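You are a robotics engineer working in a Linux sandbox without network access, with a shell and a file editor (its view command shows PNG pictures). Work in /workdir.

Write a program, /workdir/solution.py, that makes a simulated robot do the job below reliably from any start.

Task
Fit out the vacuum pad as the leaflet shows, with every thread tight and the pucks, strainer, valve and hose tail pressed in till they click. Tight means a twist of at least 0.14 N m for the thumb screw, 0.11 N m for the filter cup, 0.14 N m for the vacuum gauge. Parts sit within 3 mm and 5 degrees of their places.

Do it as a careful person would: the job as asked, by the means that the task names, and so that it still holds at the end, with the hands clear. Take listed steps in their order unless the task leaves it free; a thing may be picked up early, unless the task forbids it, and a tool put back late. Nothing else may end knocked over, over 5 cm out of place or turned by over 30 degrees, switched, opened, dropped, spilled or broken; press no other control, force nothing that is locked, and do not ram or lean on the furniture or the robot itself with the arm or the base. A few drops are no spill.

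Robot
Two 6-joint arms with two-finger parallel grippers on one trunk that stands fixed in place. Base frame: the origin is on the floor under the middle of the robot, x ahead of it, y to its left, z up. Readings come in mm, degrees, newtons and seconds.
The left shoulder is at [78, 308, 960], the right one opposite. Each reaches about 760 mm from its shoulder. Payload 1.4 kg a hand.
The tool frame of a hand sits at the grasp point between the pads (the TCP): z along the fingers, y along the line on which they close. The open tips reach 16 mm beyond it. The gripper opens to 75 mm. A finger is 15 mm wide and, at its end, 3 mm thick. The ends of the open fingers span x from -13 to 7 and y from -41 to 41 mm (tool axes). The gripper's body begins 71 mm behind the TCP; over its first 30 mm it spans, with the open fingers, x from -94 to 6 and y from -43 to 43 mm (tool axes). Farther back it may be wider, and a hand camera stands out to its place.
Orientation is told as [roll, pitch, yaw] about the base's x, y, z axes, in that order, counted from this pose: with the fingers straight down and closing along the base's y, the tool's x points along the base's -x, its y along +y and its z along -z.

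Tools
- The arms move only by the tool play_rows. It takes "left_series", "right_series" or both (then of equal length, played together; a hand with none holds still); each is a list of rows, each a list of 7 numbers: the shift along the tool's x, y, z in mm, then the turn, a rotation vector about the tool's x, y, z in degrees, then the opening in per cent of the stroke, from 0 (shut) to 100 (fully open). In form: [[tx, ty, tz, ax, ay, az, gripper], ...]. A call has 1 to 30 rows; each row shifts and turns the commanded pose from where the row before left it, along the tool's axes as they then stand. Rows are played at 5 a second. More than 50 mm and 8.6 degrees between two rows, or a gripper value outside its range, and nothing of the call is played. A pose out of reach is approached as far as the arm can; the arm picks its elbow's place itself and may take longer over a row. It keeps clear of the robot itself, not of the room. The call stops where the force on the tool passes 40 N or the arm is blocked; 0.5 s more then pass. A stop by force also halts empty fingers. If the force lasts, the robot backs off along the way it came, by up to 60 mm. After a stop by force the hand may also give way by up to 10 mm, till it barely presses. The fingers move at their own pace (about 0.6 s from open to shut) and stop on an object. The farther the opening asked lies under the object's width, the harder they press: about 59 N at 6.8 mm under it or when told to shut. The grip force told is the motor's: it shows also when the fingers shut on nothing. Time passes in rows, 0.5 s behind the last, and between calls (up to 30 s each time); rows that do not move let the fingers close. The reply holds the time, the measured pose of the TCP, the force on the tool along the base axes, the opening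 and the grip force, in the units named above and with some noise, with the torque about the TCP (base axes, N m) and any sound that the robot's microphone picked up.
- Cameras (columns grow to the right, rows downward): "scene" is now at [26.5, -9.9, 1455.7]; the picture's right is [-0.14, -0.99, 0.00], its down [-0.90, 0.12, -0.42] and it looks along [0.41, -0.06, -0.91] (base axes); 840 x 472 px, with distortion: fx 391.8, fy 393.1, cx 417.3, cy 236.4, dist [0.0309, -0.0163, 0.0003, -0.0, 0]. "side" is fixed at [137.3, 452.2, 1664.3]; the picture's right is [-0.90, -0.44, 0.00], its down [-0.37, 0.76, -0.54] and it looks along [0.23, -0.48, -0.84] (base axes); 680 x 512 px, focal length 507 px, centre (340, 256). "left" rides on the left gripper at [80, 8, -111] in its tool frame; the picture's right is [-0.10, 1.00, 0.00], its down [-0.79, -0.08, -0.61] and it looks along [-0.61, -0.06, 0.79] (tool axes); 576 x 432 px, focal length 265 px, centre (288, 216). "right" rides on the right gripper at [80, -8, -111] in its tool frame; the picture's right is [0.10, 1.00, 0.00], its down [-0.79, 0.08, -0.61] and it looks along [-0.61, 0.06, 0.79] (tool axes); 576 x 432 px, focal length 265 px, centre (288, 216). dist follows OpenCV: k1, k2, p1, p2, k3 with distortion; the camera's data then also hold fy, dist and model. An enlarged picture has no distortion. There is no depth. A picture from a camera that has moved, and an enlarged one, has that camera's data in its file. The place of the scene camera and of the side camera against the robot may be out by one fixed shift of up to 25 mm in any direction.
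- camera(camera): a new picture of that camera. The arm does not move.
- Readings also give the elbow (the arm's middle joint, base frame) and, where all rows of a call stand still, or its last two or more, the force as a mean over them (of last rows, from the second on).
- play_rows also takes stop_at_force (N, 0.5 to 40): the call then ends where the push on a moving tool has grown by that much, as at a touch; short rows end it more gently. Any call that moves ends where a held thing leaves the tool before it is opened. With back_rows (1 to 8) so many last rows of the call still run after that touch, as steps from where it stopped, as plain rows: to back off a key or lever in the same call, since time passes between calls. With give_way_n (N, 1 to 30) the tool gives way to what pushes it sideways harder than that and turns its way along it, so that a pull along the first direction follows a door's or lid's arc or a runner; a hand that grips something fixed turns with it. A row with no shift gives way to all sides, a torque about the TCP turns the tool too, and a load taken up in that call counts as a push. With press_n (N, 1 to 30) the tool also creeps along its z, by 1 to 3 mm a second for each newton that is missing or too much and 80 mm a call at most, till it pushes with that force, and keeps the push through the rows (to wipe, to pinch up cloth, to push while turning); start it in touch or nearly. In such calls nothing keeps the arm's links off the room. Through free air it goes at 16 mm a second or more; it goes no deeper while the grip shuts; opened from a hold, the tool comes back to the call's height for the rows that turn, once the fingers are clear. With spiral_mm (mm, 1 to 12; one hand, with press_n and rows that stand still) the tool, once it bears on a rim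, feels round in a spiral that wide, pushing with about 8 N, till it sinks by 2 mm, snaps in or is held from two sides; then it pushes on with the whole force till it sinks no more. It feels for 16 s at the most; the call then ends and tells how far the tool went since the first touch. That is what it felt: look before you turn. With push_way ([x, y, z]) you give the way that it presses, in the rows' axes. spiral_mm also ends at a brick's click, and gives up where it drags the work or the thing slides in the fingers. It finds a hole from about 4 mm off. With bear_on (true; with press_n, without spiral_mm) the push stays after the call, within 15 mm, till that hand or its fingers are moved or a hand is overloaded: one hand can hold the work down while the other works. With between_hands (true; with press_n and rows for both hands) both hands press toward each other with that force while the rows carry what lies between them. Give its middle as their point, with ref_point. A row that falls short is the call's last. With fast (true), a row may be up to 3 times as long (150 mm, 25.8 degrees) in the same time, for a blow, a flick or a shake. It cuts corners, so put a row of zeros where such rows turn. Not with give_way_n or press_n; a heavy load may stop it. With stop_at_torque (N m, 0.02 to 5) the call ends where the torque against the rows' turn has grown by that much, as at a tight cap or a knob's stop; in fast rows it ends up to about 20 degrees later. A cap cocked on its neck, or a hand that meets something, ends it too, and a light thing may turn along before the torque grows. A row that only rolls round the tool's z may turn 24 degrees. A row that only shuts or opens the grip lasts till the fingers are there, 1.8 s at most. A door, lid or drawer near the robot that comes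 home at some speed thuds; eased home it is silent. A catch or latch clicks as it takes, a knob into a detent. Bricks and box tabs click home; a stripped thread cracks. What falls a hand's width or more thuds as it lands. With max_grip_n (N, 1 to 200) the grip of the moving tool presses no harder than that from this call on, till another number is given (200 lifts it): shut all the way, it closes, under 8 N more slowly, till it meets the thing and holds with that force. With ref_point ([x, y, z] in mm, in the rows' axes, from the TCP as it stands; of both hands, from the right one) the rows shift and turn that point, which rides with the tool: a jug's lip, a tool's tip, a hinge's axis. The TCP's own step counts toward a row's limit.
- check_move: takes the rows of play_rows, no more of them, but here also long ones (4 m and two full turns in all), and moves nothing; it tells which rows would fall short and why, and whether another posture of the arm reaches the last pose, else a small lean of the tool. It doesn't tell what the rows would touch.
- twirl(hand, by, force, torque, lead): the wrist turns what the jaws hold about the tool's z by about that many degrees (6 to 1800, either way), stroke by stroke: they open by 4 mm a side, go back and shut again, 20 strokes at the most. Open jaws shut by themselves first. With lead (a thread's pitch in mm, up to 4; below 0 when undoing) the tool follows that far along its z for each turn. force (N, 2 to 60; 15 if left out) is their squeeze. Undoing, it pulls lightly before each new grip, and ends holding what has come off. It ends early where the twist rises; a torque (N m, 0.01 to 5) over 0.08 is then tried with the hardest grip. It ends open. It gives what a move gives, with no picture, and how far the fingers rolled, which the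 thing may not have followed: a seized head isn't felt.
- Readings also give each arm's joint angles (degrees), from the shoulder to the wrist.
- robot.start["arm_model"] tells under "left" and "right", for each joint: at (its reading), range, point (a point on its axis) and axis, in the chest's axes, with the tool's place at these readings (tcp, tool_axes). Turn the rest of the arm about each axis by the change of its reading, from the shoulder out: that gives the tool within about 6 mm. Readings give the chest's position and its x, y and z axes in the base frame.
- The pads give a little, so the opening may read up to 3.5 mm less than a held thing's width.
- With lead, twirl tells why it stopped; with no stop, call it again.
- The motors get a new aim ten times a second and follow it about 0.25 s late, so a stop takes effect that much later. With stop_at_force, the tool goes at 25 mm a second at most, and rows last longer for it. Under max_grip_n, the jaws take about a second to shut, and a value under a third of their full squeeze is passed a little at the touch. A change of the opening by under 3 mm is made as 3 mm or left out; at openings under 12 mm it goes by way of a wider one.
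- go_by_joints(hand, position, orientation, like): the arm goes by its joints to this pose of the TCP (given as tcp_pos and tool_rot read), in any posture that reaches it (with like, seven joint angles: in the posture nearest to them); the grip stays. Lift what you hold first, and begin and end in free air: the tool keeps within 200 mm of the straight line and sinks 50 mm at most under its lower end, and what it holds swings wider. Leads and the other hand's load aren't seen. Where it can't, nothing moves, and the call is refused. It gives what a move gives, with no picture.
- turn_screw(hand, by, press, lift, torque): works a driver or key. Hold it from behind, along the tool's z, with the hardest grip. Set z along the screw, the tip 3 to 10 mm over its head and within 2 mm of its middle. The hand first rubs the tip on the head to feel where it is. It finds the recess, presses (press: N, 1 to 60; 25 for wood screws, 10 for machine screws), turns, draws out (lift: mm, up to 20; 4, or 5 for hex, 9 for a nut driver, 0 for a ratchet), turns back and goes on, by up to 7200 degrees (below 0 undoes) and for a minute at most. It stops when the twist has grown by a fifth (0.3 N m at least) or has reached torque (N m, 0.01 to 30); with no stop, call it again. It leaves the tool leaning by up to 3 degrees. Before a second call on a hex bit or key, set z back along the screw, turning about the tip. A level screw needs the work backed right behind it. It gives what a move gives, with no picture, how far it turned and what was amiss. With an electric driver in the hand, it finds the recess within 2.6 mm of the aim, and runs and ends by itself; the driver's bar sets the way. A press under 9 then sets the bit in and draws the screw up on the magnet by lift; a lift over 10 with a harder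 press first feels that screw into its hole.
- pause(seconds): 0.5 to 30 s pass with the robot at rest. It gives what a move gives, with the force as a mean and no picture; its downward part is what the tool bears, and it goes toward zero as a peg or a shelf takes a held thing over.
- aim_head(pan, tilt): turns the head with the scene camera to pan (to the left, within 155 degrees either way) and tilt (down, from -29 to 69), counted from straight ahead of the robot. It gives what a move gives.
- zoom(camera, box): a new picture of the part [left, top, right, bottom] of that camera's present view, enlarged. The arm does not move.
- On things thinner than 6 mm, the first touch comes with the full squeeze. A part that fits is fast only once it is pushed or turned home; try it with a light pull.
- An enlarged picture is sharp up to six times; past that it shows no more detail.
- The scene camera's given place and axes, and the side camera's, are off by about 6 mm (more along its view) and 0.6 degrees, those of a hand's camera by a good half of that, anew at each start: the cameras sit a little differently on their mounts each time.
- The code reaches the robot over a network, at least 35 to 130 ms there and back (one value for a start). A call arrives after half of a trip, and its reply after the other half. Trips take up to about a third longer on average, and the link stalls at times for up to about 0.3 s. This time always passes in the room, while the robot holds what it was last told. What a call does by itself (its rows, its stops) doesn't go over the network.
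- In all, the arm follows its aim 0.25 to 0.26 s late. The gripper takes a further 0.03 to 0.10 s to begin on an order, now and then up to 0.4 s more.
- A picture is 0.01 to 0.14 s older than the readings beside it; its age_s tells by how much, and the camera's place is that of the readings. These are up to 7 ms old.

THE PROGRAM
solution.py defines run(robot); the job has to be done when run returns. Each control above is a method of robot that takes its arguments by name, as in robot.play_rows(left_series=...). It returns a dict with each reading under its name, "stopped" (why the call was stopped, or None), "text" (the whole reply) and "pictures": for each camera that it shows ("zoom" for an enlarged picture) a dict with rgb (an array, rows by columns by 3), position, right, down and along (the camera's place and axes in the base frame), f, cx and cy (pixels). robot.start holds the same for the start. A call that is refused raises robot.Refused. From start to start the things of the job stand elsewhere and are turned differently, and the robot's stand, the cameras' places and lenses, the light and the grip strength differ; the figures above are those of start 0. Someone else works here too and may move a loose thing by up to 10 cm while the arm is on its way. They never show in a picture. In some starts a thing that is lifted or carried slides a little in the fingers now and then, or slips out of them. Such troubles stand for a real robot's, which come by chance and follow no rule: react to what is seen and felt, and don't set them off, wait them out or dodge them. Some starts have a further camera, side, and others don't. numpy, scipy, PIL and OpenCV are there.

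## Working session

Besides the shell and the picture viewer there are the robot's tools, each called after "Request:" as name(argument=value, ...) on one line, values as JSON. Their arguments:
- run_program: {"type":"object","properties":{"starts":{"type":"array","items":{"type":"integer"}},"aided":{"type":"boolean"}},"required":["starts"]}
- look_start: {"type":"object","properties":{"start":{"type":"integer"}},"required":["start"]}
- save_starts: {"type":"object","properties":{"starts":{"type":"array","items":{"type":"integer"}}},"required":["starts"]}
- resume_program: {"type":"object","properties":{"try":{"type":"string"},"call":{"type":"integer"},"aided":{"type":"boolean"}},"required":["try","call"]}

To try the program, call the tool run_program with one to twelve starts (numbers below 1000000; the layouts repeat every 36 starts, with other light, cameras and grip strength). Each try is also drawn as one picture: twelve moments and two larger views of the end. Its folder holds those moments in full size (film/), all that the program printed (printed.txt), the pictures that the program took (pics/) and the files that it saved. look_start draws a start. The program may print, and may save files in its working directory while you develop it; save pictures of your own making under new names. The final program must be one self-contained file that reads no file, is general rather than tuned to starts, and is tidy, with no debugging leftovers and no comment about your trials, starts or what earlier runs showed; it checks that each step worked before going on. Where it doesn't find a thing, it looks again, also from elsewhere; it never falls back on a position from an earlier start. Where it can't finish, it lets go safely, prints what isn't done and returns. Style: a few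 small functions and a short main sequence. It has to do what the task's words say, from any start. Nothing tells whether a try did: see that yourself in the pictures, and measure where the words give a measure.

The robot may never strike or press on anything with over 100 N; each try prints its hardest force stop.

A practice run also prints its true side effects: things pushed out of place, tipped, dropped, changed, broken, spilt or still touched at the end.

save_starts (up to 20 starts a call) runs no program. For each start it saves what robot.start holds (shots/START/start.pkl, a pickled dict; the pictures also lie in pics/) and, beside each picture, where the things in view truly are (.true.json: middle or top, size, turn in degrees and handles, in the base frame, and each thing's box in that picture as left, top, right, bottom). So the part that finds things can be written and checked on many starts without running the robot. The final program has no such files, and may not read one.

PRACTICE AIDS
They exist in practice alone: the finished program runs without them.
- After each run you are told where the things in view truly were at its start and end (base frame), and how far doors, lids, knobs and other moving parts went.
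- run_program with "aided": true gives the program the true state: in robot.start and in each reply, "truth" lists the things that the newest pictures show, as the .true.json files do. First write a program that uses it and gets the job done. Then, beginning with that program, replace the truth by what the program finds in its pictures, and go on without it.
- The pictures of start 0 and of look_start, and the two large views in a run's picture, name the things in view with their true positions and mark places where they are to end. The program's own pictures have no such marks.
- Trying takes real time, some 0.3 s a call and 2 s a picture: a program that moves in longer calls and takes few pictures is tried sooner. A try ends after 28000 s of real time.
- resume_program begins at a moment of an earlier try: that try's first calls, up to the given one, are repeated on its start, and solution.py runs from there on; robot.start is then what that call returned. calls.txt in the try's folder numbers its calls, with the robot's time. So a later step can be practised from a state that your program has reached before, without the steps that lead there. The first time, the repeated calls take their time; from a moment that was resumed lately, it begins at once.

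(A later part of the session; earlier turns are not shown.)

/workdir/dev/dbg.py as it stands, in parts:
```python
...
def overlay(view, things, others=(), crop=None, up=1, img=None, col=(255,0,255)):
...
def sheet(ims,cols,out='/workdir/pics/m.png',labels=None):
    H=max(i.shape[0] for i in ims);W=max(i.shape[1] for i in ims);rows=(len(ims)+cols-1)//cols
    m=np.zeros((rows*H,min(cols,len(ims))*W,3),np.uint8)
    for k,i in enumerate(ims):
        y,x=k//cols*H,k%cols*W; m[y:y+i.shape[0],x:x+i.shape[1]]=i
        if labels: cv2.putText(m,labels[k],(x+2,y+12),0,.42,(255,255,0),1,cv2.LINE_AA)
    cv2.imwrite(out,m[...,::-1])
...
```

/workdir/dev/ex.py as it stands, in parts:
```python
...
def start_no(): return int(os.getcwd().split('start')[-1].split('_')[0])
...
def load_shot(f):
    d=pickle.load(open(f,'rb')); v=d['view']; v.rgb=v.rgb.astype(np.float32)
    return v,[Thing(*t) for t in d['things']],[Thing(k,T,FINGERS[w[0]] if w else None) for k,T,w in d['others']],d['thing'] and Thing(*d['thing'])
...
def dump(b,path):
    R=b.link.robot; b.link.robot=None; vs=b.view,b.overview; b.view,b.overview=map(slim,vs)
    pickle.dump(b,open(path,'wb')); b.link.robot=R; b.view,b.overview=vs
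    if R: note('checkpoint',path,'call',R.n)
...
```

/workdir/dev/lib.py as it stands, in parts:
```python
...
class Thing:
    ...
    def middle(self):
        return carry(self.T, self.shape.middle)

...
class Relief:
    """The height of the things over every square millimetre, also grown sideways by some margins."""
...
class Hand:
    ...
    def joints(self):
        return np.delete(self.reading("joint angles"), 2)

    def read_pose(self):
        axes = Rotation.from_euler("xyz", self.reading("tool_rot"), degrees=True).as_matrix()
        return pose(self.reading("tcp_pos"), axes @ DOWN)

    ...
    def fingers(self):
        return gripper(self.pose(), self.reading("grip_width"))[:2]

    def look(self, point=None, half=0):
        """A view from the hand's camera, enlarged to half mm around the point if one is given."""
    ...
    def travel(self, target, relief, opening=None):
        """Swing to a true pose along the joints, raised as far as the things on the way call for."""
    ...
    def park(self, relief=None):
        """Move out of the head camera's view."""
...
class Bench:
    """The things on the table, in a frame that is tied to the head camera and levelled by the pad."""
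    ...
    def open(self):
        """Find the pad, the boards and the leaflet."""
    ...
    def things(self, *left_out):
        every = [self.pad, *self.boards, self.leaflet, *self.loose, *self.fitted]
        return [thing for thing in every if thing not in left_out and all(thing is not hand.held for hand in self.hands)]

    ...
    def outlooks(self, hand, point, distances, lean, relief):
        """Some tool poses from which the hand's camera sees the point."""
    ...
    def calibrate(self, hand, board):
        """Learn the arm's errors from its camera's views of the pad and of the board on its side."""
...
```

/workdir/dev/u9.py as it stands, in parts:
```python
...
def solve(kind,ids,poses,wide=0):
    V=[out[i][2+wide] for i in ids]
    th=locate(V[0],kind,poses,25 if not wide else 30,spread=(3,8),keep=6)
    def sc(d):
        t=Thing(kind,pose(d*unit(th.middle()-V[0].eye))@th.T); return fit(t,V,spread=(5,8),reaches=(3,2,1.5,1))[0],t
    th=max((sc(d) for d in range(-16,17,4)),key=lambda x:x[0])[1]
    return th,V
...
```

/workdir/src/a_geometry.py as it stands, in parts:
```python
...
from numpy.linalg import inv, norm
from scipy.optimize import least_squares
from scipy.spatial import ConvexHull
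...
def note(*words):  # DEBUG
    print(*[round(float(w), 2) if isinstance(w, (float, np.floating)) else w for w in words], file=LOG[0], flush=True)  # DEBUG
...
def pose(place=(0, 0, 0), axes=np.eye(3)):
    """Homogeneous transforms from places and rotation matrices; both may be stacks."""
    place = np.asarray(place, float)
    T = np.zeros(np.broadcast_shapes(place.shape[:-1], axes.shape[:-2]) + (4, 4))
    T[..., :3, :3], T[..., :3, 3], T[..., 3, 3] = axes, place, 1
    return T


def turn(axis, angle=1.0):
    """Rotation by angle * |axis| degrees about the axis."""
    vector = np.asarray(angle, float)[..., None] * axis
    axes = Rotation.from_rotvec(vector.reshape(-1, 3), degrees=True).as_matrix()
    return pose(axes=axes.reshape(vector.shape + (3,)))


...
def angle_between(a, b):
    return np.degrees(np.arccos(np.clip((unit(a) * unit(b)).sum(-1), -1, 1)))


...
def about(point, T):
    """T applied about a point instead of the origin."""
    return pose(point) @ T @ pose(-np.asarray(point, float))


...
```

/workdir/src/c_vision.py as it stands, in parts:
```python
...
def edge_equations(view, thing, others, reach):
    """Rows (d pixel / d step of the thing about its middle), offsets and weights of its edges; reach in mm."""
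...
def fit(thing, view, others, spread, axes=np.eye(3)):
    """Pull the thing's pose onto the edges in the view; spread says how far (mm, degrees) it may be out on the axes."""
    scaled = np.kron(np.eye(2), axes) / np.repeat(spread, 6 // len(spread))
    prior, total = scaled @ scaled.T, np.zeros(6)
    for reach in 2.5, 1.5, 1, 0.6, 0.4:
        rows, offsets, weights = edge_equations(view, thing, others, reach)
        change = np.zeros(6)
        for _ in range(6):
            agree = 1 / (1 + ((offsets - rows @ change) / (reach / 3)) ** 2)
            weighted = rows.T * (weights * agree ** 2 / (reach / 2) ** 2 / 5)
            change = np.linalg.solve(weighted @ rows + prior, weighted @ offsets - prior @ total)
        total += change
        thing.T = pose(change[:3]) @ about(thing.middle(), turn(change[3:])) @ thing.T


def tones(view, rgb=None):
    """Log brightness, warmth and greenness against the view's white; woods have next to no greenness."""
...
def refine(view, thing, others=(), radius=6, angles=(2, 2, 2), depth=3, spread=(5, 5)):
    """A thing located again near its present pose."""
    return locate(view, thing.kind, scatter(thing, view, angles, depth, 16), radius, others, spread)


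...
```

Request:
run_program(starts=[4])

```text
start 4: the program ran to its end; ended at 559 s after 364 calls; force stops 0; side effects: none; picture: runs/032_start4/film.png
truly, at the start (base frame, mm): vacuum pad middle [430.0, -90.0, 758.0], turned -90.0 degrees; long seal strip middle [460.0, 280.0, 764.0], turned -90.0 degrees; long seal strip middle [430.0, 240.0, 764.0], turned 93.0 degrees; short seal strip middle [276.0, 302.0, 760.0], turned -130.0 degrees; short seal strip middle [473.0, 169.0, 764.0], turned 59.0 degrees; wooden fence middle [460.0, 100.0, 770.0], turned 0.0 degrees; manifold block middle [481.0, -510.0, 774.0], turned 3.0 degrees; filter cartridge middle [356.0, -343.0, 770.0], turned -14.0 degrees; thumb screw middle [320.0, -400.0, 767.0], turned -90.0 degrees; thumb screw middle [371.0, -507.0, 748.0], turned -179.0 degrees; bronze strainer middle [320.0, -345.0, 758.0], turned -90.0 degrees; support puck middle [392.0, 320.0, 747.0], turned 7.0 degrees; support puck middle [351.0, 365.0, 748.0], turned 92.0 degrees; support puck middle [279.0, 82.0, 748.0], turned -51.0 degrees; support puck middle [320.0, 115.0, 757.0], turned -90.0 degrees; filter cup middle [448.0, -327.0, 778.0], turned 145.0 degrees
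truly, at the end (base frame, mm): vacuum pad middle [342.0, -88.0, 758.0], turned -90.0 degrees; long seal strip middle [460.0, 280.0, 764.0], turned -90.0 degrees; long seal strip middle [430.0, 240.0, 764.0], turned 93.0 degrees; short seal strip middle [276.0, 303.0, 760.0], turned -130.0 degrees; short seal strip middle [473.0, 169.0, 764.0], turned 59.0 degrees; wooden fence middle [460.0, 100.0, 770.0], turned 0.0 degrees; manifold block middle [328.0, -151.0, 780.0], turned -90.0 degrees; filter cartridge middle [356.0, -343.0, 770.0], turned -14.0 degrees; thumb screw middle [368.0, -185.0, 775.0], turned -75.0 degrees; thumb screw middle [288.0, -186.0, 780.0], turned -104.0 degrees; bronze strainer middle [320.0, -345.0, 758.0], turned -90.0 degrees; support puck middle [392.0, 320.0, 747.0], turned 7.0 degrees; support puck middle [351.0, 365.0, 748.0], turned 92.0 degrees; support puck middle [279.0, 82.0, 748.0], turned -51.0 degrees; support puck middle [365.0, -13.0, 777.0], turned -145.0 degrees; filter cup middle [448.0, -327.0, 778.0], turned 145.0 degrees
True
0 manif ok 59; 1 screw ok 153; 2 screw FAIL 66; 3 puck FAIL 96; 4 puck FAIL 48; cpu 117
```

```bash
cd /workdir && cut -c1-170 runs/032_start4/log.txt
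```

```text
found manifold 0.69 [ 509.9 -514.7   34.9] 10.03
found fence 0.81 [491.5  96.   29.8] 0.32
found puck 0.8 [308.4  78.4  11.1] 0.38
found puck 0.84 [387.  367.8  -0.1] 1.07
found puck 0.86 [346.8 110.2  27. ] 0.16
found puck 0.77 [424.1 317.3   7.6] 51.09
found valve 0.81 [ 400.  -294.4   26.3] 1.09
found long strip 0.85 [492.1 277.1  24.4] 1.07
found long strip 0.85 [461.9 236.9  24.3] 1.06
found short strip 0.78 [306.5 299.8  20.1] 15.66
found short strip 0.86 [504.5 165.4  24.5] 0.63
found gauge 0.61 [ 632.9 -389.4   20.8] 1.0
found screw 0.65 [ 400.2 -510.9    8.6] 79.25
found screw 0.66 [ 352.2 -408.    21.5] 0.2
found strainer 0.86 [ 346.1 -345.3   26.3] 1.26
found hose tail 0.73 [ 349.5 -294.1   28.5] 1.68
found cartridge 0.72 [ 385.5 -347.2   30.4] 0.97
found cup 0.76 [ 477.  -330.9   39.5] 178.97
   #1 survey
calibrated left [33.2 11.6  2.1  2.3  1.8  1.8  2.7  0.5  3.7  2.6  1.5] 11
calibrated right [23.7  9.1  7.9  3.7  1.9  2.9  1.4  1.2  2.3  0.7  2.1] 9
checkpoint /workdir/dev/ck/c4.pkl call 60
 work pad 0.71 [ 0.   0.6 -0.4  0.2 -0.3  0. ]
drag 86.84 7.6 [-87.7   0.9   0.7]
   #2 survey
===== 0 manifold 135.8
   #3 inspect
 seen manifold 0.78 [ 2.7  0.1 -1.1] 9.83
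take manifold right 5.8 tilt 0.31 36 52
   #4 hover
 seen manifold 0.68 [-0.3  1.2 -0.2] 10.21
 grip 35.9 [-0.   0.8 -0.7  0.   0.   0.2]
 held 0.6 [-0.3 -0.3  0.2 -0.   0.1 -0. ]
arrive manifold 0.78 tilt 9.66
 work pad 0.63 [-0.9 -0.4  0.8 -0.1  0.3 -0.1]
 held 0.7 [ 0.  -0.   0.2 -0.1  0.1  0. ]
   #5 aim
  slide [  2.2 -10.    0.2  -1.   -0.6   0.4]
  slide [  2.  -10.1  -0.   -1.1  -0.4   0.6]
  slide [  2.8 -10.    0.6  -1.5  -0.7   0.7]
  slide [-0.2  1.6 -0.6  0.4 -0.2 -0. ]
  slide [ 0.2  2.3 -0.6  0.4 -0.1 -0. ]
 work pad 0.67 [-0.   0.5 -0.1  0.   0.  -0. ]
measure manifold 0.82 [ 0.7  0.1 -0.7  0.3 -0.2  0.1]
   #6 measure
===== 1 screw 194.5
   #7 inspect
 seen screw 0.7 [-2.   1.7  5. ] 1.39
take screw right 2.41 tilt 1.39 22.0 38.0
   #8 hover
 seen screw 0.78 [0.3 1.  1.1] 0.61
 grip 21.0 [ 1.2  1.2  1.  -0.1  0.3  0. ]
 held 0.75 [ 0.1 -0.4 -0.3 -0.2  0.2 -0. ]
arrive screw 0.32 tilt 0.06
 work pad 0.51 [ 0.3  0.3 -0.7  0.  -0.   0.2]
 held 0.7 [ 0.1  0.1 -0.3 -0.1  0.2  0. ]
   #9 aim
  peck 14 [0. 0.] [-2.4 -0.3 13.6  0.1  0.3 -0.1] 7.6
  peck 14 [-0.3  0.3] [-0.5  0.2  7.4  0.1  0.1 -0. ] 0.1
  peck 8 [0. 0.] [ 0.8  0.3  6.8  0.1 -0.3 -0. ] 4.2
  peck 8 [-0.3  0.3] [ 0.3 -0.5  4.5  0.  -0.2 -0.1] 4.6
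 work pad 0.51 [ 1.  -0.7  0.5  0.   0.  -0.1]
measure screw 0.78 [ 0.3 -0.5  4.1  0.1  0.   0. ]
   #10 measure
 work pad 0.62 [-0.7  1.8  0.4  0.4  0.1  0.4]
measure screw 0.8 [-0.8  0.7  3.5 -0.8 -0.8  0. ]
   #11 measure
strokes right 21
  stroke 243.9 20.8 [   2.1    1.2    0.8   -0.9    0.1 -160.1] 0.01 
  stroke 253.2 21.0 [   1.9    1.3    0.6   -1.3   -0.  -160.1] 0.08 
  stroke 263.2 21.0 [   1.4    1.2    1.6   -1.1   -0.3 -160.5] 0.04 
  stroke 272.5 21.1 [   1.7    1.3    1.9   -1.1   -0.4 -160.4] 0.04 
  stroke 282.1 21.0 [   1.9    1.2    0.9   -1.    -0.4 -160.4] 0.05 
  stroke 291.4 20.8 [   1.9    1.3    1.9   -1.    -0.2 -160.5] 0.05 
  stroke 301.4 20.8 [   2.1    1.4    1.3   -0.8   -0.  -160.2] 0.03 
  stroke 310.3 20.8 [   1.8    1.2    2.5   -0.3   -0.4 -160.4] 0.03 
  stroke 320.1 21.0 [   2.1    1.6    1.7   -0.3   -0.1 -160.4] 0.02 
  stroke 330.4 21.1 [   1.9    1.1    2.2   -0.6   -0.3 -160.6] 0.06 
  stroke 338.5 21.1 [ 1.9  1.1  1.5 -0.6  0.4 62.3] -0.04 stopped in row 5 (right hand): the torque grew by the amount asked; the commanded pose is now the measured one
  stroke 343.8 20.8 [-0.2  0.8  2.   0.  -0.2  6.7] -0.06 stopped in row 4 (right hand): the torque grew by the amount asked; the commanded pose is now the measured one
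 work pad 0.64 [ 1.3 -1.4 -0.   0.   0.  -0.3]
measure screw 0.8 [-0.5  0.2  0.  -0.5 -0.3  0. ]
   #12 measure
===== 2 screw 347.9
   #13 inspect
 seen screw 0.66 [ 1.  -0.8 -1.6] 76.84
take screw right 17.5 tilt 16.84 22.0 38.0
   #14 hover
 seen screw 0.69 [-0.8 -0.5 -1.3] 78.32
 grip 20.6 [ 1.3 -0.1  0.4 -0.1  0.2 -0.1]
 held 0.75 [-0.3 -0.4  0.7 -0.1  0.5  0. ]
arrive screw 16.69 tilt 62.18
 work pad 0.5 [-5.2  3.4  2.3 -0.2 -0.1 -0. ]
 held 0.61 [ 1.9  0.2  0.6  0.2 -4.5  0. ]
   #15 aim
  peck 14 [0. 0.] [ 3.8  1.4 10.9  0.4 -0.7  0.1] 2.3
  peck 8 [0. 0.] [ 4.   0.3  5.7  0.2 -1.5  0.3] 1.1
  peck 8 [-0.3  0.3] [ 3.9 -0.5  4.1  0.1 -1.2 -0.4] 0.5
 work pad 0.56 [ 3.9 -4.9 -6.1 -0.3 -0.1 -0.5]
measure screw 0.65 [ 1.3  3.6  8.1  1.3 -0.2  0. ]
   #16 measure
TROUBLE the screw is not on its seat 382.2
found screw 0.45 [335.7  35.4  11. ] 90.23
   #17 survey
   #18 inspect
 seen screw 0.5 [ 6.7  6.3 -0.4] 36.81
take screw left 5.2 tilt 26.81 22.0 38.0
   #19 hover
 seen screw 0.22 [ 7.   2.5 -2.2] 38.59
TROUBLE the screw is not where it was 414.4
===== 3 puck 414.4
found screw 0.49 [361.4  35.3  16.8] 89.16
   #20 survey
   #21 inspect
 seen puck 0.87 [ 3.7  0.8 -7.1] 7.56
take puck left 3.24 tilt 7.56 20.0 36.0
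   #22 hover
 seen puck 0.77 [ 1.5  0.2 -0.9] 5.46
 grip 18.4 [ 3.3 -1.   0.3  0.   0.6 -0.1]
 held 0.38 [ 0.   1.3 -0.3  5.   1.5 -0. ]
arrive puck 0.45 tilt 0.64
 work pad 0.76 [-0.5 -1.1 -0.3 -0.1  0.1 -0.2]
 held 0.61 [ 0.   1.2 -0.4  4.5  1.3  0. ]
   #23 aim
  peck 9 [0. 0.] [-0.6  2.5 10.5  0.5 -0.2 -0.1] 6.9
  peck 9 [-0.3  0.3] [-0.8  2.4 10.4  0.4 -0.2  0. ] 7.2
  peck 9 [ 0.1 -0.6] [-0.9  0.5 10.4  0.3  0.2  0. ] 8.2
  peck 9 [0.5 0.6] [ 1.4 -0.6 10.5 -0.  -0.2  0.1] 8.3
  peck 9 [-0.9 -0.2] [ 1.  -0.9 10.5  0.1 -0.3  0.1] 8.4
  peck 9 [ 0.8 -0.5] [ 1.2 -0.6 10.5  0.1 -0.3 -0.2] 8.3
 work pad 0.71 [ 1.6  1.3  0.6 -0.1  0.1  0.4]
 held 0.45 [ 0.2 -0.4 -0.4 -1.6 -0.5 -0. ]
   #24 aim
  peck 9 [-0.3  1.1] [-0.   0.6  2.5 -0.3 -0.3  0.1] 2.4
 work pad 0.73 [-0.   0.4  0.5  0.  -0.1 -0.1]
measure puck 0.87 [ 0.6  0.4  3.  -2.1  2.2  0. ]
   #25 measure
 work pad 0.64 [ 0.   0.5 -0.4 -0.1  0.1  0. ]
  poke 5.5 [-0.3, 0.7, 5.5] [-0.4  3.9  1.8]
  poke 11.0 [0.5, 0.3, 10.5] [-0.2  5.   3. ]
   << heard: snap
  poke 16.5 [0.1, -1.2, 15.7] [-0.6  5.9  4.6]
 work pad 0.63 [-0.6 -0.7  0.5  0.  -0.1 -0.2]
measure puck 0.85 [-1.1  0.4  2.5  1.5 -1.4  0. ]
   #26 measure
TROUBLE the puck is not fast yet 489.6
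found screw 0.49 [365.8  35.9  10.8] 87.9
   #27 survey
 work pad 0.64 [-1.6 -0.5  0.2 -0.1  0.2  0. ]
measure puck 0.86 [-0.6 -0.7  4.6  1.2 -2.3  0. ]
   #28 measure
 work pad 0.64 [ 0. -0.  0. -0.  0. -0.]
measure puck 0.85 [-0.5 -0.7  4.7  2.  -4.   0. ]
   #29 measure
TROUBLE the puck is not fast yet 510.4
===== 4 puck 510.4
found screw 0.49 [364.   35.3  16.9] 89.26
   #30 survey
   #31 inspect
 seen puck 0.77 [ 1.8 -2.5 -3. ] 22.17
take puck right 10.99 tilt 22.17 20.0 27.0
   #32 hover
 seen puck 0.64 [-2.5 -0.7 -2.4] 22.25
take puck right 11.38 tilt 14.44 20.0 27.0
   #33 hover
 seen puck 0.75 [0.7 0.6 0.1] 20.56
 grip 0 [  5.9   1.7 -12.9   0.3   1.7   0.5]
TROUBLE the fingers missed the puck 553.8
TROUBLE the right arm did not get to its aim 558.8
```

```bash
cd /workdir && cat > sh.py <<'E'
import sys,glob,cv2,numpy as np
sys.path.insert(0,'/workdir/dev')
from ex import *
# sh.py run size n n n  (n may be 12c for a crop on the last thing)
run=sorted(glob.glob(f'/workdir/runs/*{sys.argv[1]}*'))[-1]; size=int(sys.argv[2]); ims=[]; lab=[]
for a in sys.argv[3:]:
    f=glob.glob(run+'/sh/%03d_*.jpg'%int(a.rstrip('c')))[0]
    if a.endswith('c'):
        v,th,o,_=load_shot(f[:-3]+'pkl'); im=overlay(v,th,o,crop=(th[-1].middle(),th[-1].shape.radius+6),up=size)
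    else:
        im=cv2.imread(f)[...,::-1]; k=size/max(im.shape[:2]); im=cv2.resize(im,None,fx=k,fy=k,interpolation=cv2.INTER_AREA)
    ims.append(im); lab.append(os.path.basename(f)[:-4])
sheet(ims,max(1,1900//size),labels=lab)
E
python3 sh.py 032_start4 380 15 16 21c 22c 23c 25c 26c 28c 31c 33c
```

```text
(no output)
```

View /workdir/pics/m.png

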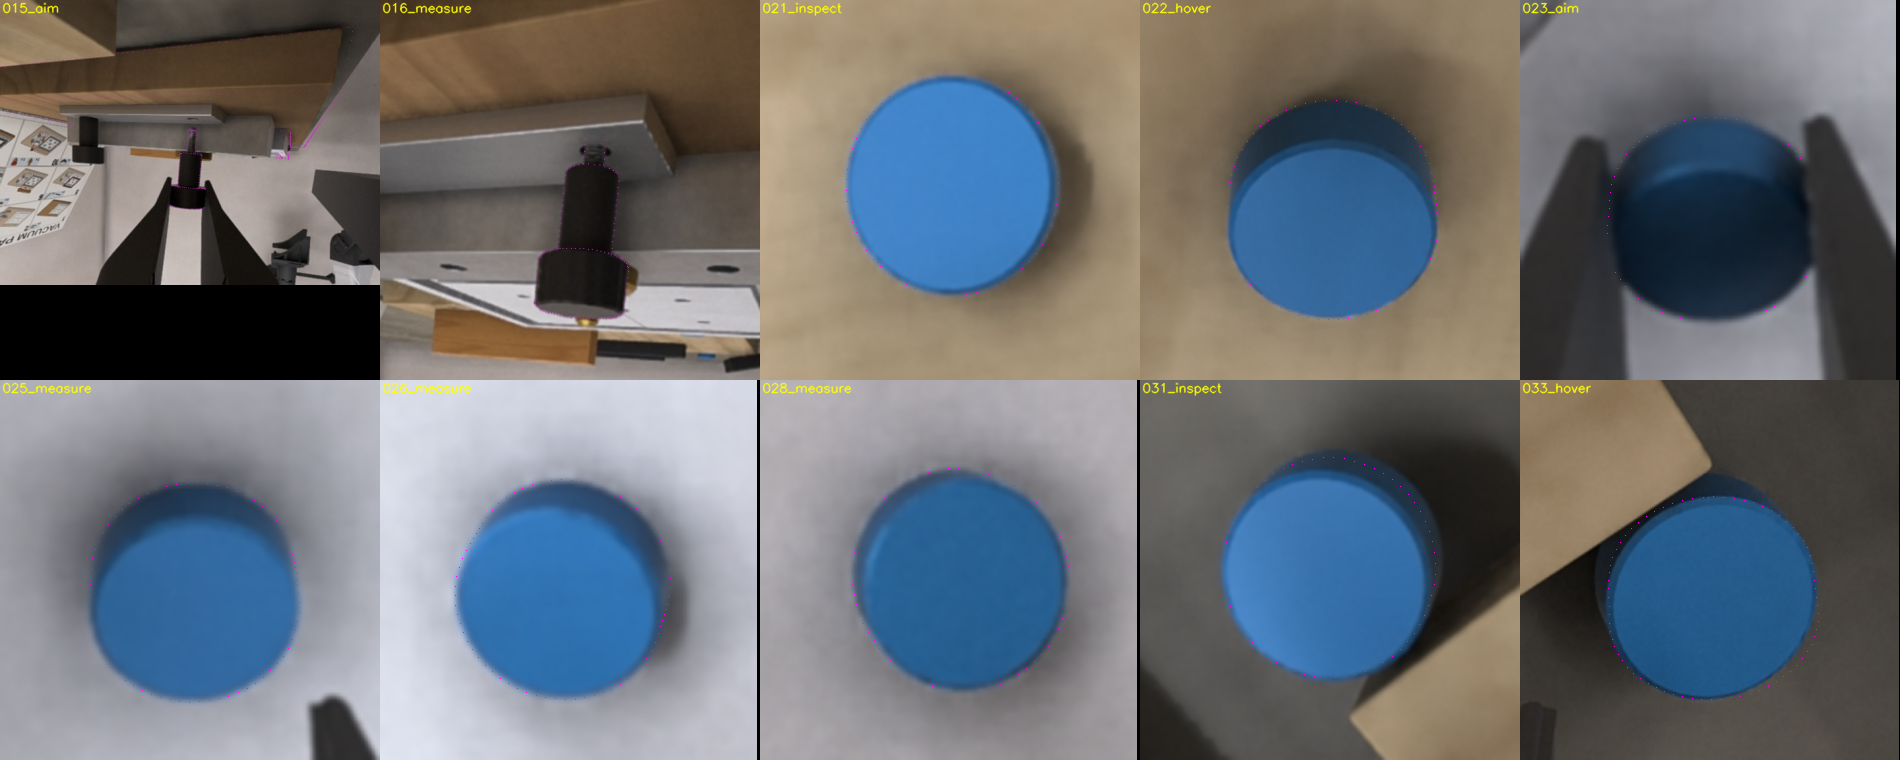

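```bash
cd /workdir && tail -4 runs/032_start4/calls.txt | cut -c1-420; python3 - <<'E'
def sub(f,a,b,n=1):
    s=open(f).read(); assert s.count(a)>=1,(f,a); open(f,'w').write(s.replace(a,b,n))
f='src/c_vision.py'
sub(f,'''    """Pull the thing's pose onto the edges in the view; spread says how far (mm, degrees) it may be out on the axes."""
    scaled = np.kron(np.eye(2), axes) / np.repeat(spread, 6 // len(spread))
    prior, total = scaled @ scaled.T, np.zeros(6)
    for reach in 2.5, 1.5, 1, 0.6, 0.4:
        rows, offsets, weights = edge_equations(view, thing, others, reach)
        change = np.zeros(6)
        for _ in range(6):
            agree = 1 / (1 + ((offsets - rows @ change) / (reach / 3)) ** 2)
            weighted = rows.T * (weights * agree ** 2 / (reach / 2) ** 2 / 5)
            change = np.linalg.solve(weighted @ rows + prior, weighted @ offsets - prior @ total)
        total += change
        thing.T = pose(change[:3]) @ about(thing.middle(), turn(change[3:])) @ thing.T
''','''    """Pull the thing's pose onto the edges in the view; spread says how far (mm, degrees) it may be out on the axes.

    A seventh unknown is the amount by which blur makes its outline swell."""
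    scaled = block_diag(axes, axes, 1) / np.append(np.repeat(spread, 6 // len(spread)), 0.2)
    prior, total = scaled @ scaled.T, np.zeros(7)
    for reach in 2.5, 1.5, 1, 0.6, 0.5:
        rows, offsets, weights = edge_equations(view, thing, others, reach)
        rows, change = np.column_stack([rows, np.ones(len(rows))]), np.zeros(7)
        for _ in range(6):
            agree = 1 / (1 + ((offsets - rows @ change) / (reach / 3)) ** 2)
            weighted = rows.T * (weights * agree ** 2 / max(reach / 2, 0.4) ** 2 / 5)
            change = np.linalg.solve(weighted @ rows + prior, weighted @ offsets - prior @ total)
        total[:6] += change[:6]
        thing.T = pose(change[:3]) @ about(thing.middle(), turn(change[3:6])) @ thing.T
''')
sub('src/a_geometry.py','from scipy.optimize','from scipy.linalg import block_diag\nfrom scipy.optimize')
E
python3 build.py; cat > solution.py <<'E'
import sys; sys.path.insert(0,'/workdir/dev')
from ex import *
@safe
def run(robot):
    b=Bench(robot); b.open(); out={}
    for h,bd in zip(b.hands,b.boards):
        b.calibrate(h,bd); relief=Relief(b.things(),b.table+62); n0=len(h.sightings)
        for fx,count in (b.pad,16),(bd,8):
            P=b.outlooks(h,fx.middle()+15*Z,(170,260),60,relief); P=P[angle_between((P@h.mount)[:,:3,3]-fx.middle(),Z)<62]
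            q=h.reach(P)[0]*[1,1,1,1,1.5,.6]; ch=[0]
            while len(ch)<count: ch.append(np.min([norm(q-q[k],axis=1) for k in ch],0).argmax())
            for k in range(1,count): ch[k:]=sorted(ch[k:],key=lambda o:abs(q[o]-q[ch[k-1]]).max())
            for T in P[ch]:
                try: h.travel(T,relief)
                except Trouble as e: note(e,h.reach(T)[0],h.joints(),b.link.reply['text'][-300:]); continue
                v=h.look(); s=refine(v,Thing(fx.kind,fx.T),h.fingers(),18,3,8,(10,10)); note(h.name,s.quality,s.middle()-fx.middle(),h.joints())
                if s.quality>.6: h.sightings.append((h.read_pose(),fx.T@inv(s.T)@v.C))
        h.park(relief); out[h.name]=(n0,h.sightings)
    pickle.dump(out,open(f'/workdir/dev/ck/wide{start_no()}.pkl','wb'))
E
```

```text
361 555.7 s play_rows
362 556.5 s play_rows
363 557.5 s play_rows
364 558.8 s play_rows
```

Request:
run_program(starts=[4,8])

```text
start 4: the program ran to its end; ended at 274 s after 180 calls; force stops 0; side effects: none; picture: runs/033_start4/film.png
truly, at the start (base frame, mm): vacuum pad middle [430.0, -90.0, 758.0], turned -90.0 degrees; long seal strip middle [460.0, 280.0, 764.0], turned -90.0 degrees; long seal strip middle [430.0, 240.0, 764.0], turned 93.0 degrees; short seal strip middle [276.0, 302.0, 760.0], turned -130.0 degrees; short seal strip middle [473.0, 169.0, 764.0], turned 59.0 degrees; wooden fence middle [460.0, 100.0, 770.0], turned 0.0 degrees; manifold block middle [481.0, -510.0, 774.0], turned 3.0 degrees; filter cartridge middle [356.0, -343.0, 770.0], turned -14.0 degrees; thumb screw middle [320.0, -400.0, 767.0], turned -90.0 degrees; thumb screw middle [371.0, -507.0, 748.0], turned -179.0 degrees; bronze strainer middle [320.0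, -345.0, 758.0], turned -90.0 degrees; support puck middle [392.0, 320.0, 747.0], turned 7.0 degrees; support puck middle [351.0, 365.0, 748.0], turned 92.0 degrees; support puck middle [279.0, 82.0, 748.0], turned -51.0 degrees; support puck middle [320.0, 115.0, 757.0], turned -90.0 degrees; filter cup middle [448.0, -327.0, 778.0], turned 145.0 degrees
truly, at the end (base frame, mm): vacuum pad middle [430.0, -90.0, 758.0], turned -90.0 degrees; long seal strip middle [460.0, 280.0, 764.0], turned -90.0 degrees; long seal strip middle [430.0, 240.0, 764.0], turned 93.0 degrees; short seal strip middle [276.0, 302.0, 760.0], turned -130.0 degrees; short seal strip middle [473.0, 169.0, 764.0], turned 59.0 degrees; wooden fence middle [460.0, 100.0, 770.0], turned 0.0 degrees; manifold block middle [481.0, -510.0, 774.0], turned 3.0 degrees; filter cartridge middle [356.0, -343.0, 770.0], turned -14.0 degrees; thumb screw middle [320.0, -400.0, 767.0], turned -90.0 degrees; thumb screw middle [371.0, -507.0, 748.0], turned -179.0 degrees; bronze strainer middle [320.0, -345.0, 758.0], turned -90.0 degrees; support puck middle [392.0, 320.0, 747.0], turned 7.0 degrees; support puck middle [351.0, 365.0, 748.0], turned 92.0 degrees; support puck middle [279.0, 82.0, 748.0], turned -51.0 degrees; support puck middle [320.0, 115.0, 757.0], turned -90.0 degrees; filter cup middle [448.0, -327.0, 778.0], turned 145.0 degrees
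cpu 55

start 8: the program ran to its end; ended at 232 s after 161 calls; force stops 0; side effects: none; picture: runs/033_start8/film.png
truly, at the start (base frame, mm): vacuum pad middle [430.0, -90.0, 758.0], turned -90.0 degrees; long seal strip middle [429.0, 278.0, 764.0], turned -91.0 degrees; long seal strip middle [460.0, 236.0, 764.0], turned -90.0 degrees; short seal strip middle [460.0, 192.0, 764.0], turned -90.0 degrees; short seal strip middle [460.0, 148.0, 764.0], turned -90.0 degrees; wooden fence middle [460.0, 100.0, 770.0], turned 0.0 degrees; manifold block middle [509.0, -434.0, 778.0], turned -122.0 degrees; filter cartridge middle [382.0, -326.0, 770.0], turned -160.0 degrees; thumb screw middle [320.0, -400.0, 767.0], turned -90.0 degrees; thumb screw middle [320.0, -455.0, 767.0], turned -90.0 degrees; bronze strainer middle [320.0, -345.0, 758.0], turned -90.0 degrees; support puck middle [351.0, 319.0, 748.0], turned -167.0 degrees; support puck middle [398.0, 368.0, 748.0], turned -178.0 degrees; support puck middle [276.0, 77.0, 750.0], turned 90.0 degrees; support puck middle [253.0, 189.0, 748.0], turned 16.0 degrees; filter cup middle [428.0, -261.0, 778.0], turned 77.0 degrees
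truly, at the end (base frame, mm): vacuum pad middle [430.0, -90.0, 758.0], turned -90.0 degrees; long seal strip middle [429.0, 278.0, 764.0], turned -91.0 degrees; long seal strip middle [460.0, 236.0, 764.0], turned -90.0 degrees; short seal strip middle [460.0, 192.0, 764.0], turned -90.0 degrees; short seal strip middle [460.0, 148.0, 764.0], turned -90.0 degrees; wooden fence middle [460.0, 100.0, 770.0], turned 0.0 degrees; manifold block middle [509.0, -434.0, 778.0], turned -122.0 degrees; filter cartridge middle [382.0, -326.0, 770.0], turned -160.0 degrees; thumb screw middle [320.0, -400.0, 767.0], turned -90.0 degrees; thumb screw middle [320.0, -455.0, 767.0], turned -90.0 degrees; bronze strainer middle [320.0, -345.0, 758.0], turned -90.0 degrees; support puck middle [351.0, 319.0, 748.0], turned -167.0 degrees; support puck middle [398.0, 368.0, 748.0], turned -178.0 degrees; support puck middle [276.0, 77.0, 750.0], turned 90.0 degrees; support puck middle [253.0, 189.0, 748.0], turned 16.0 degrees; filter cup middle [428.0, -261.0, 778.0], turned 77.0 degrees
cpu 44
```

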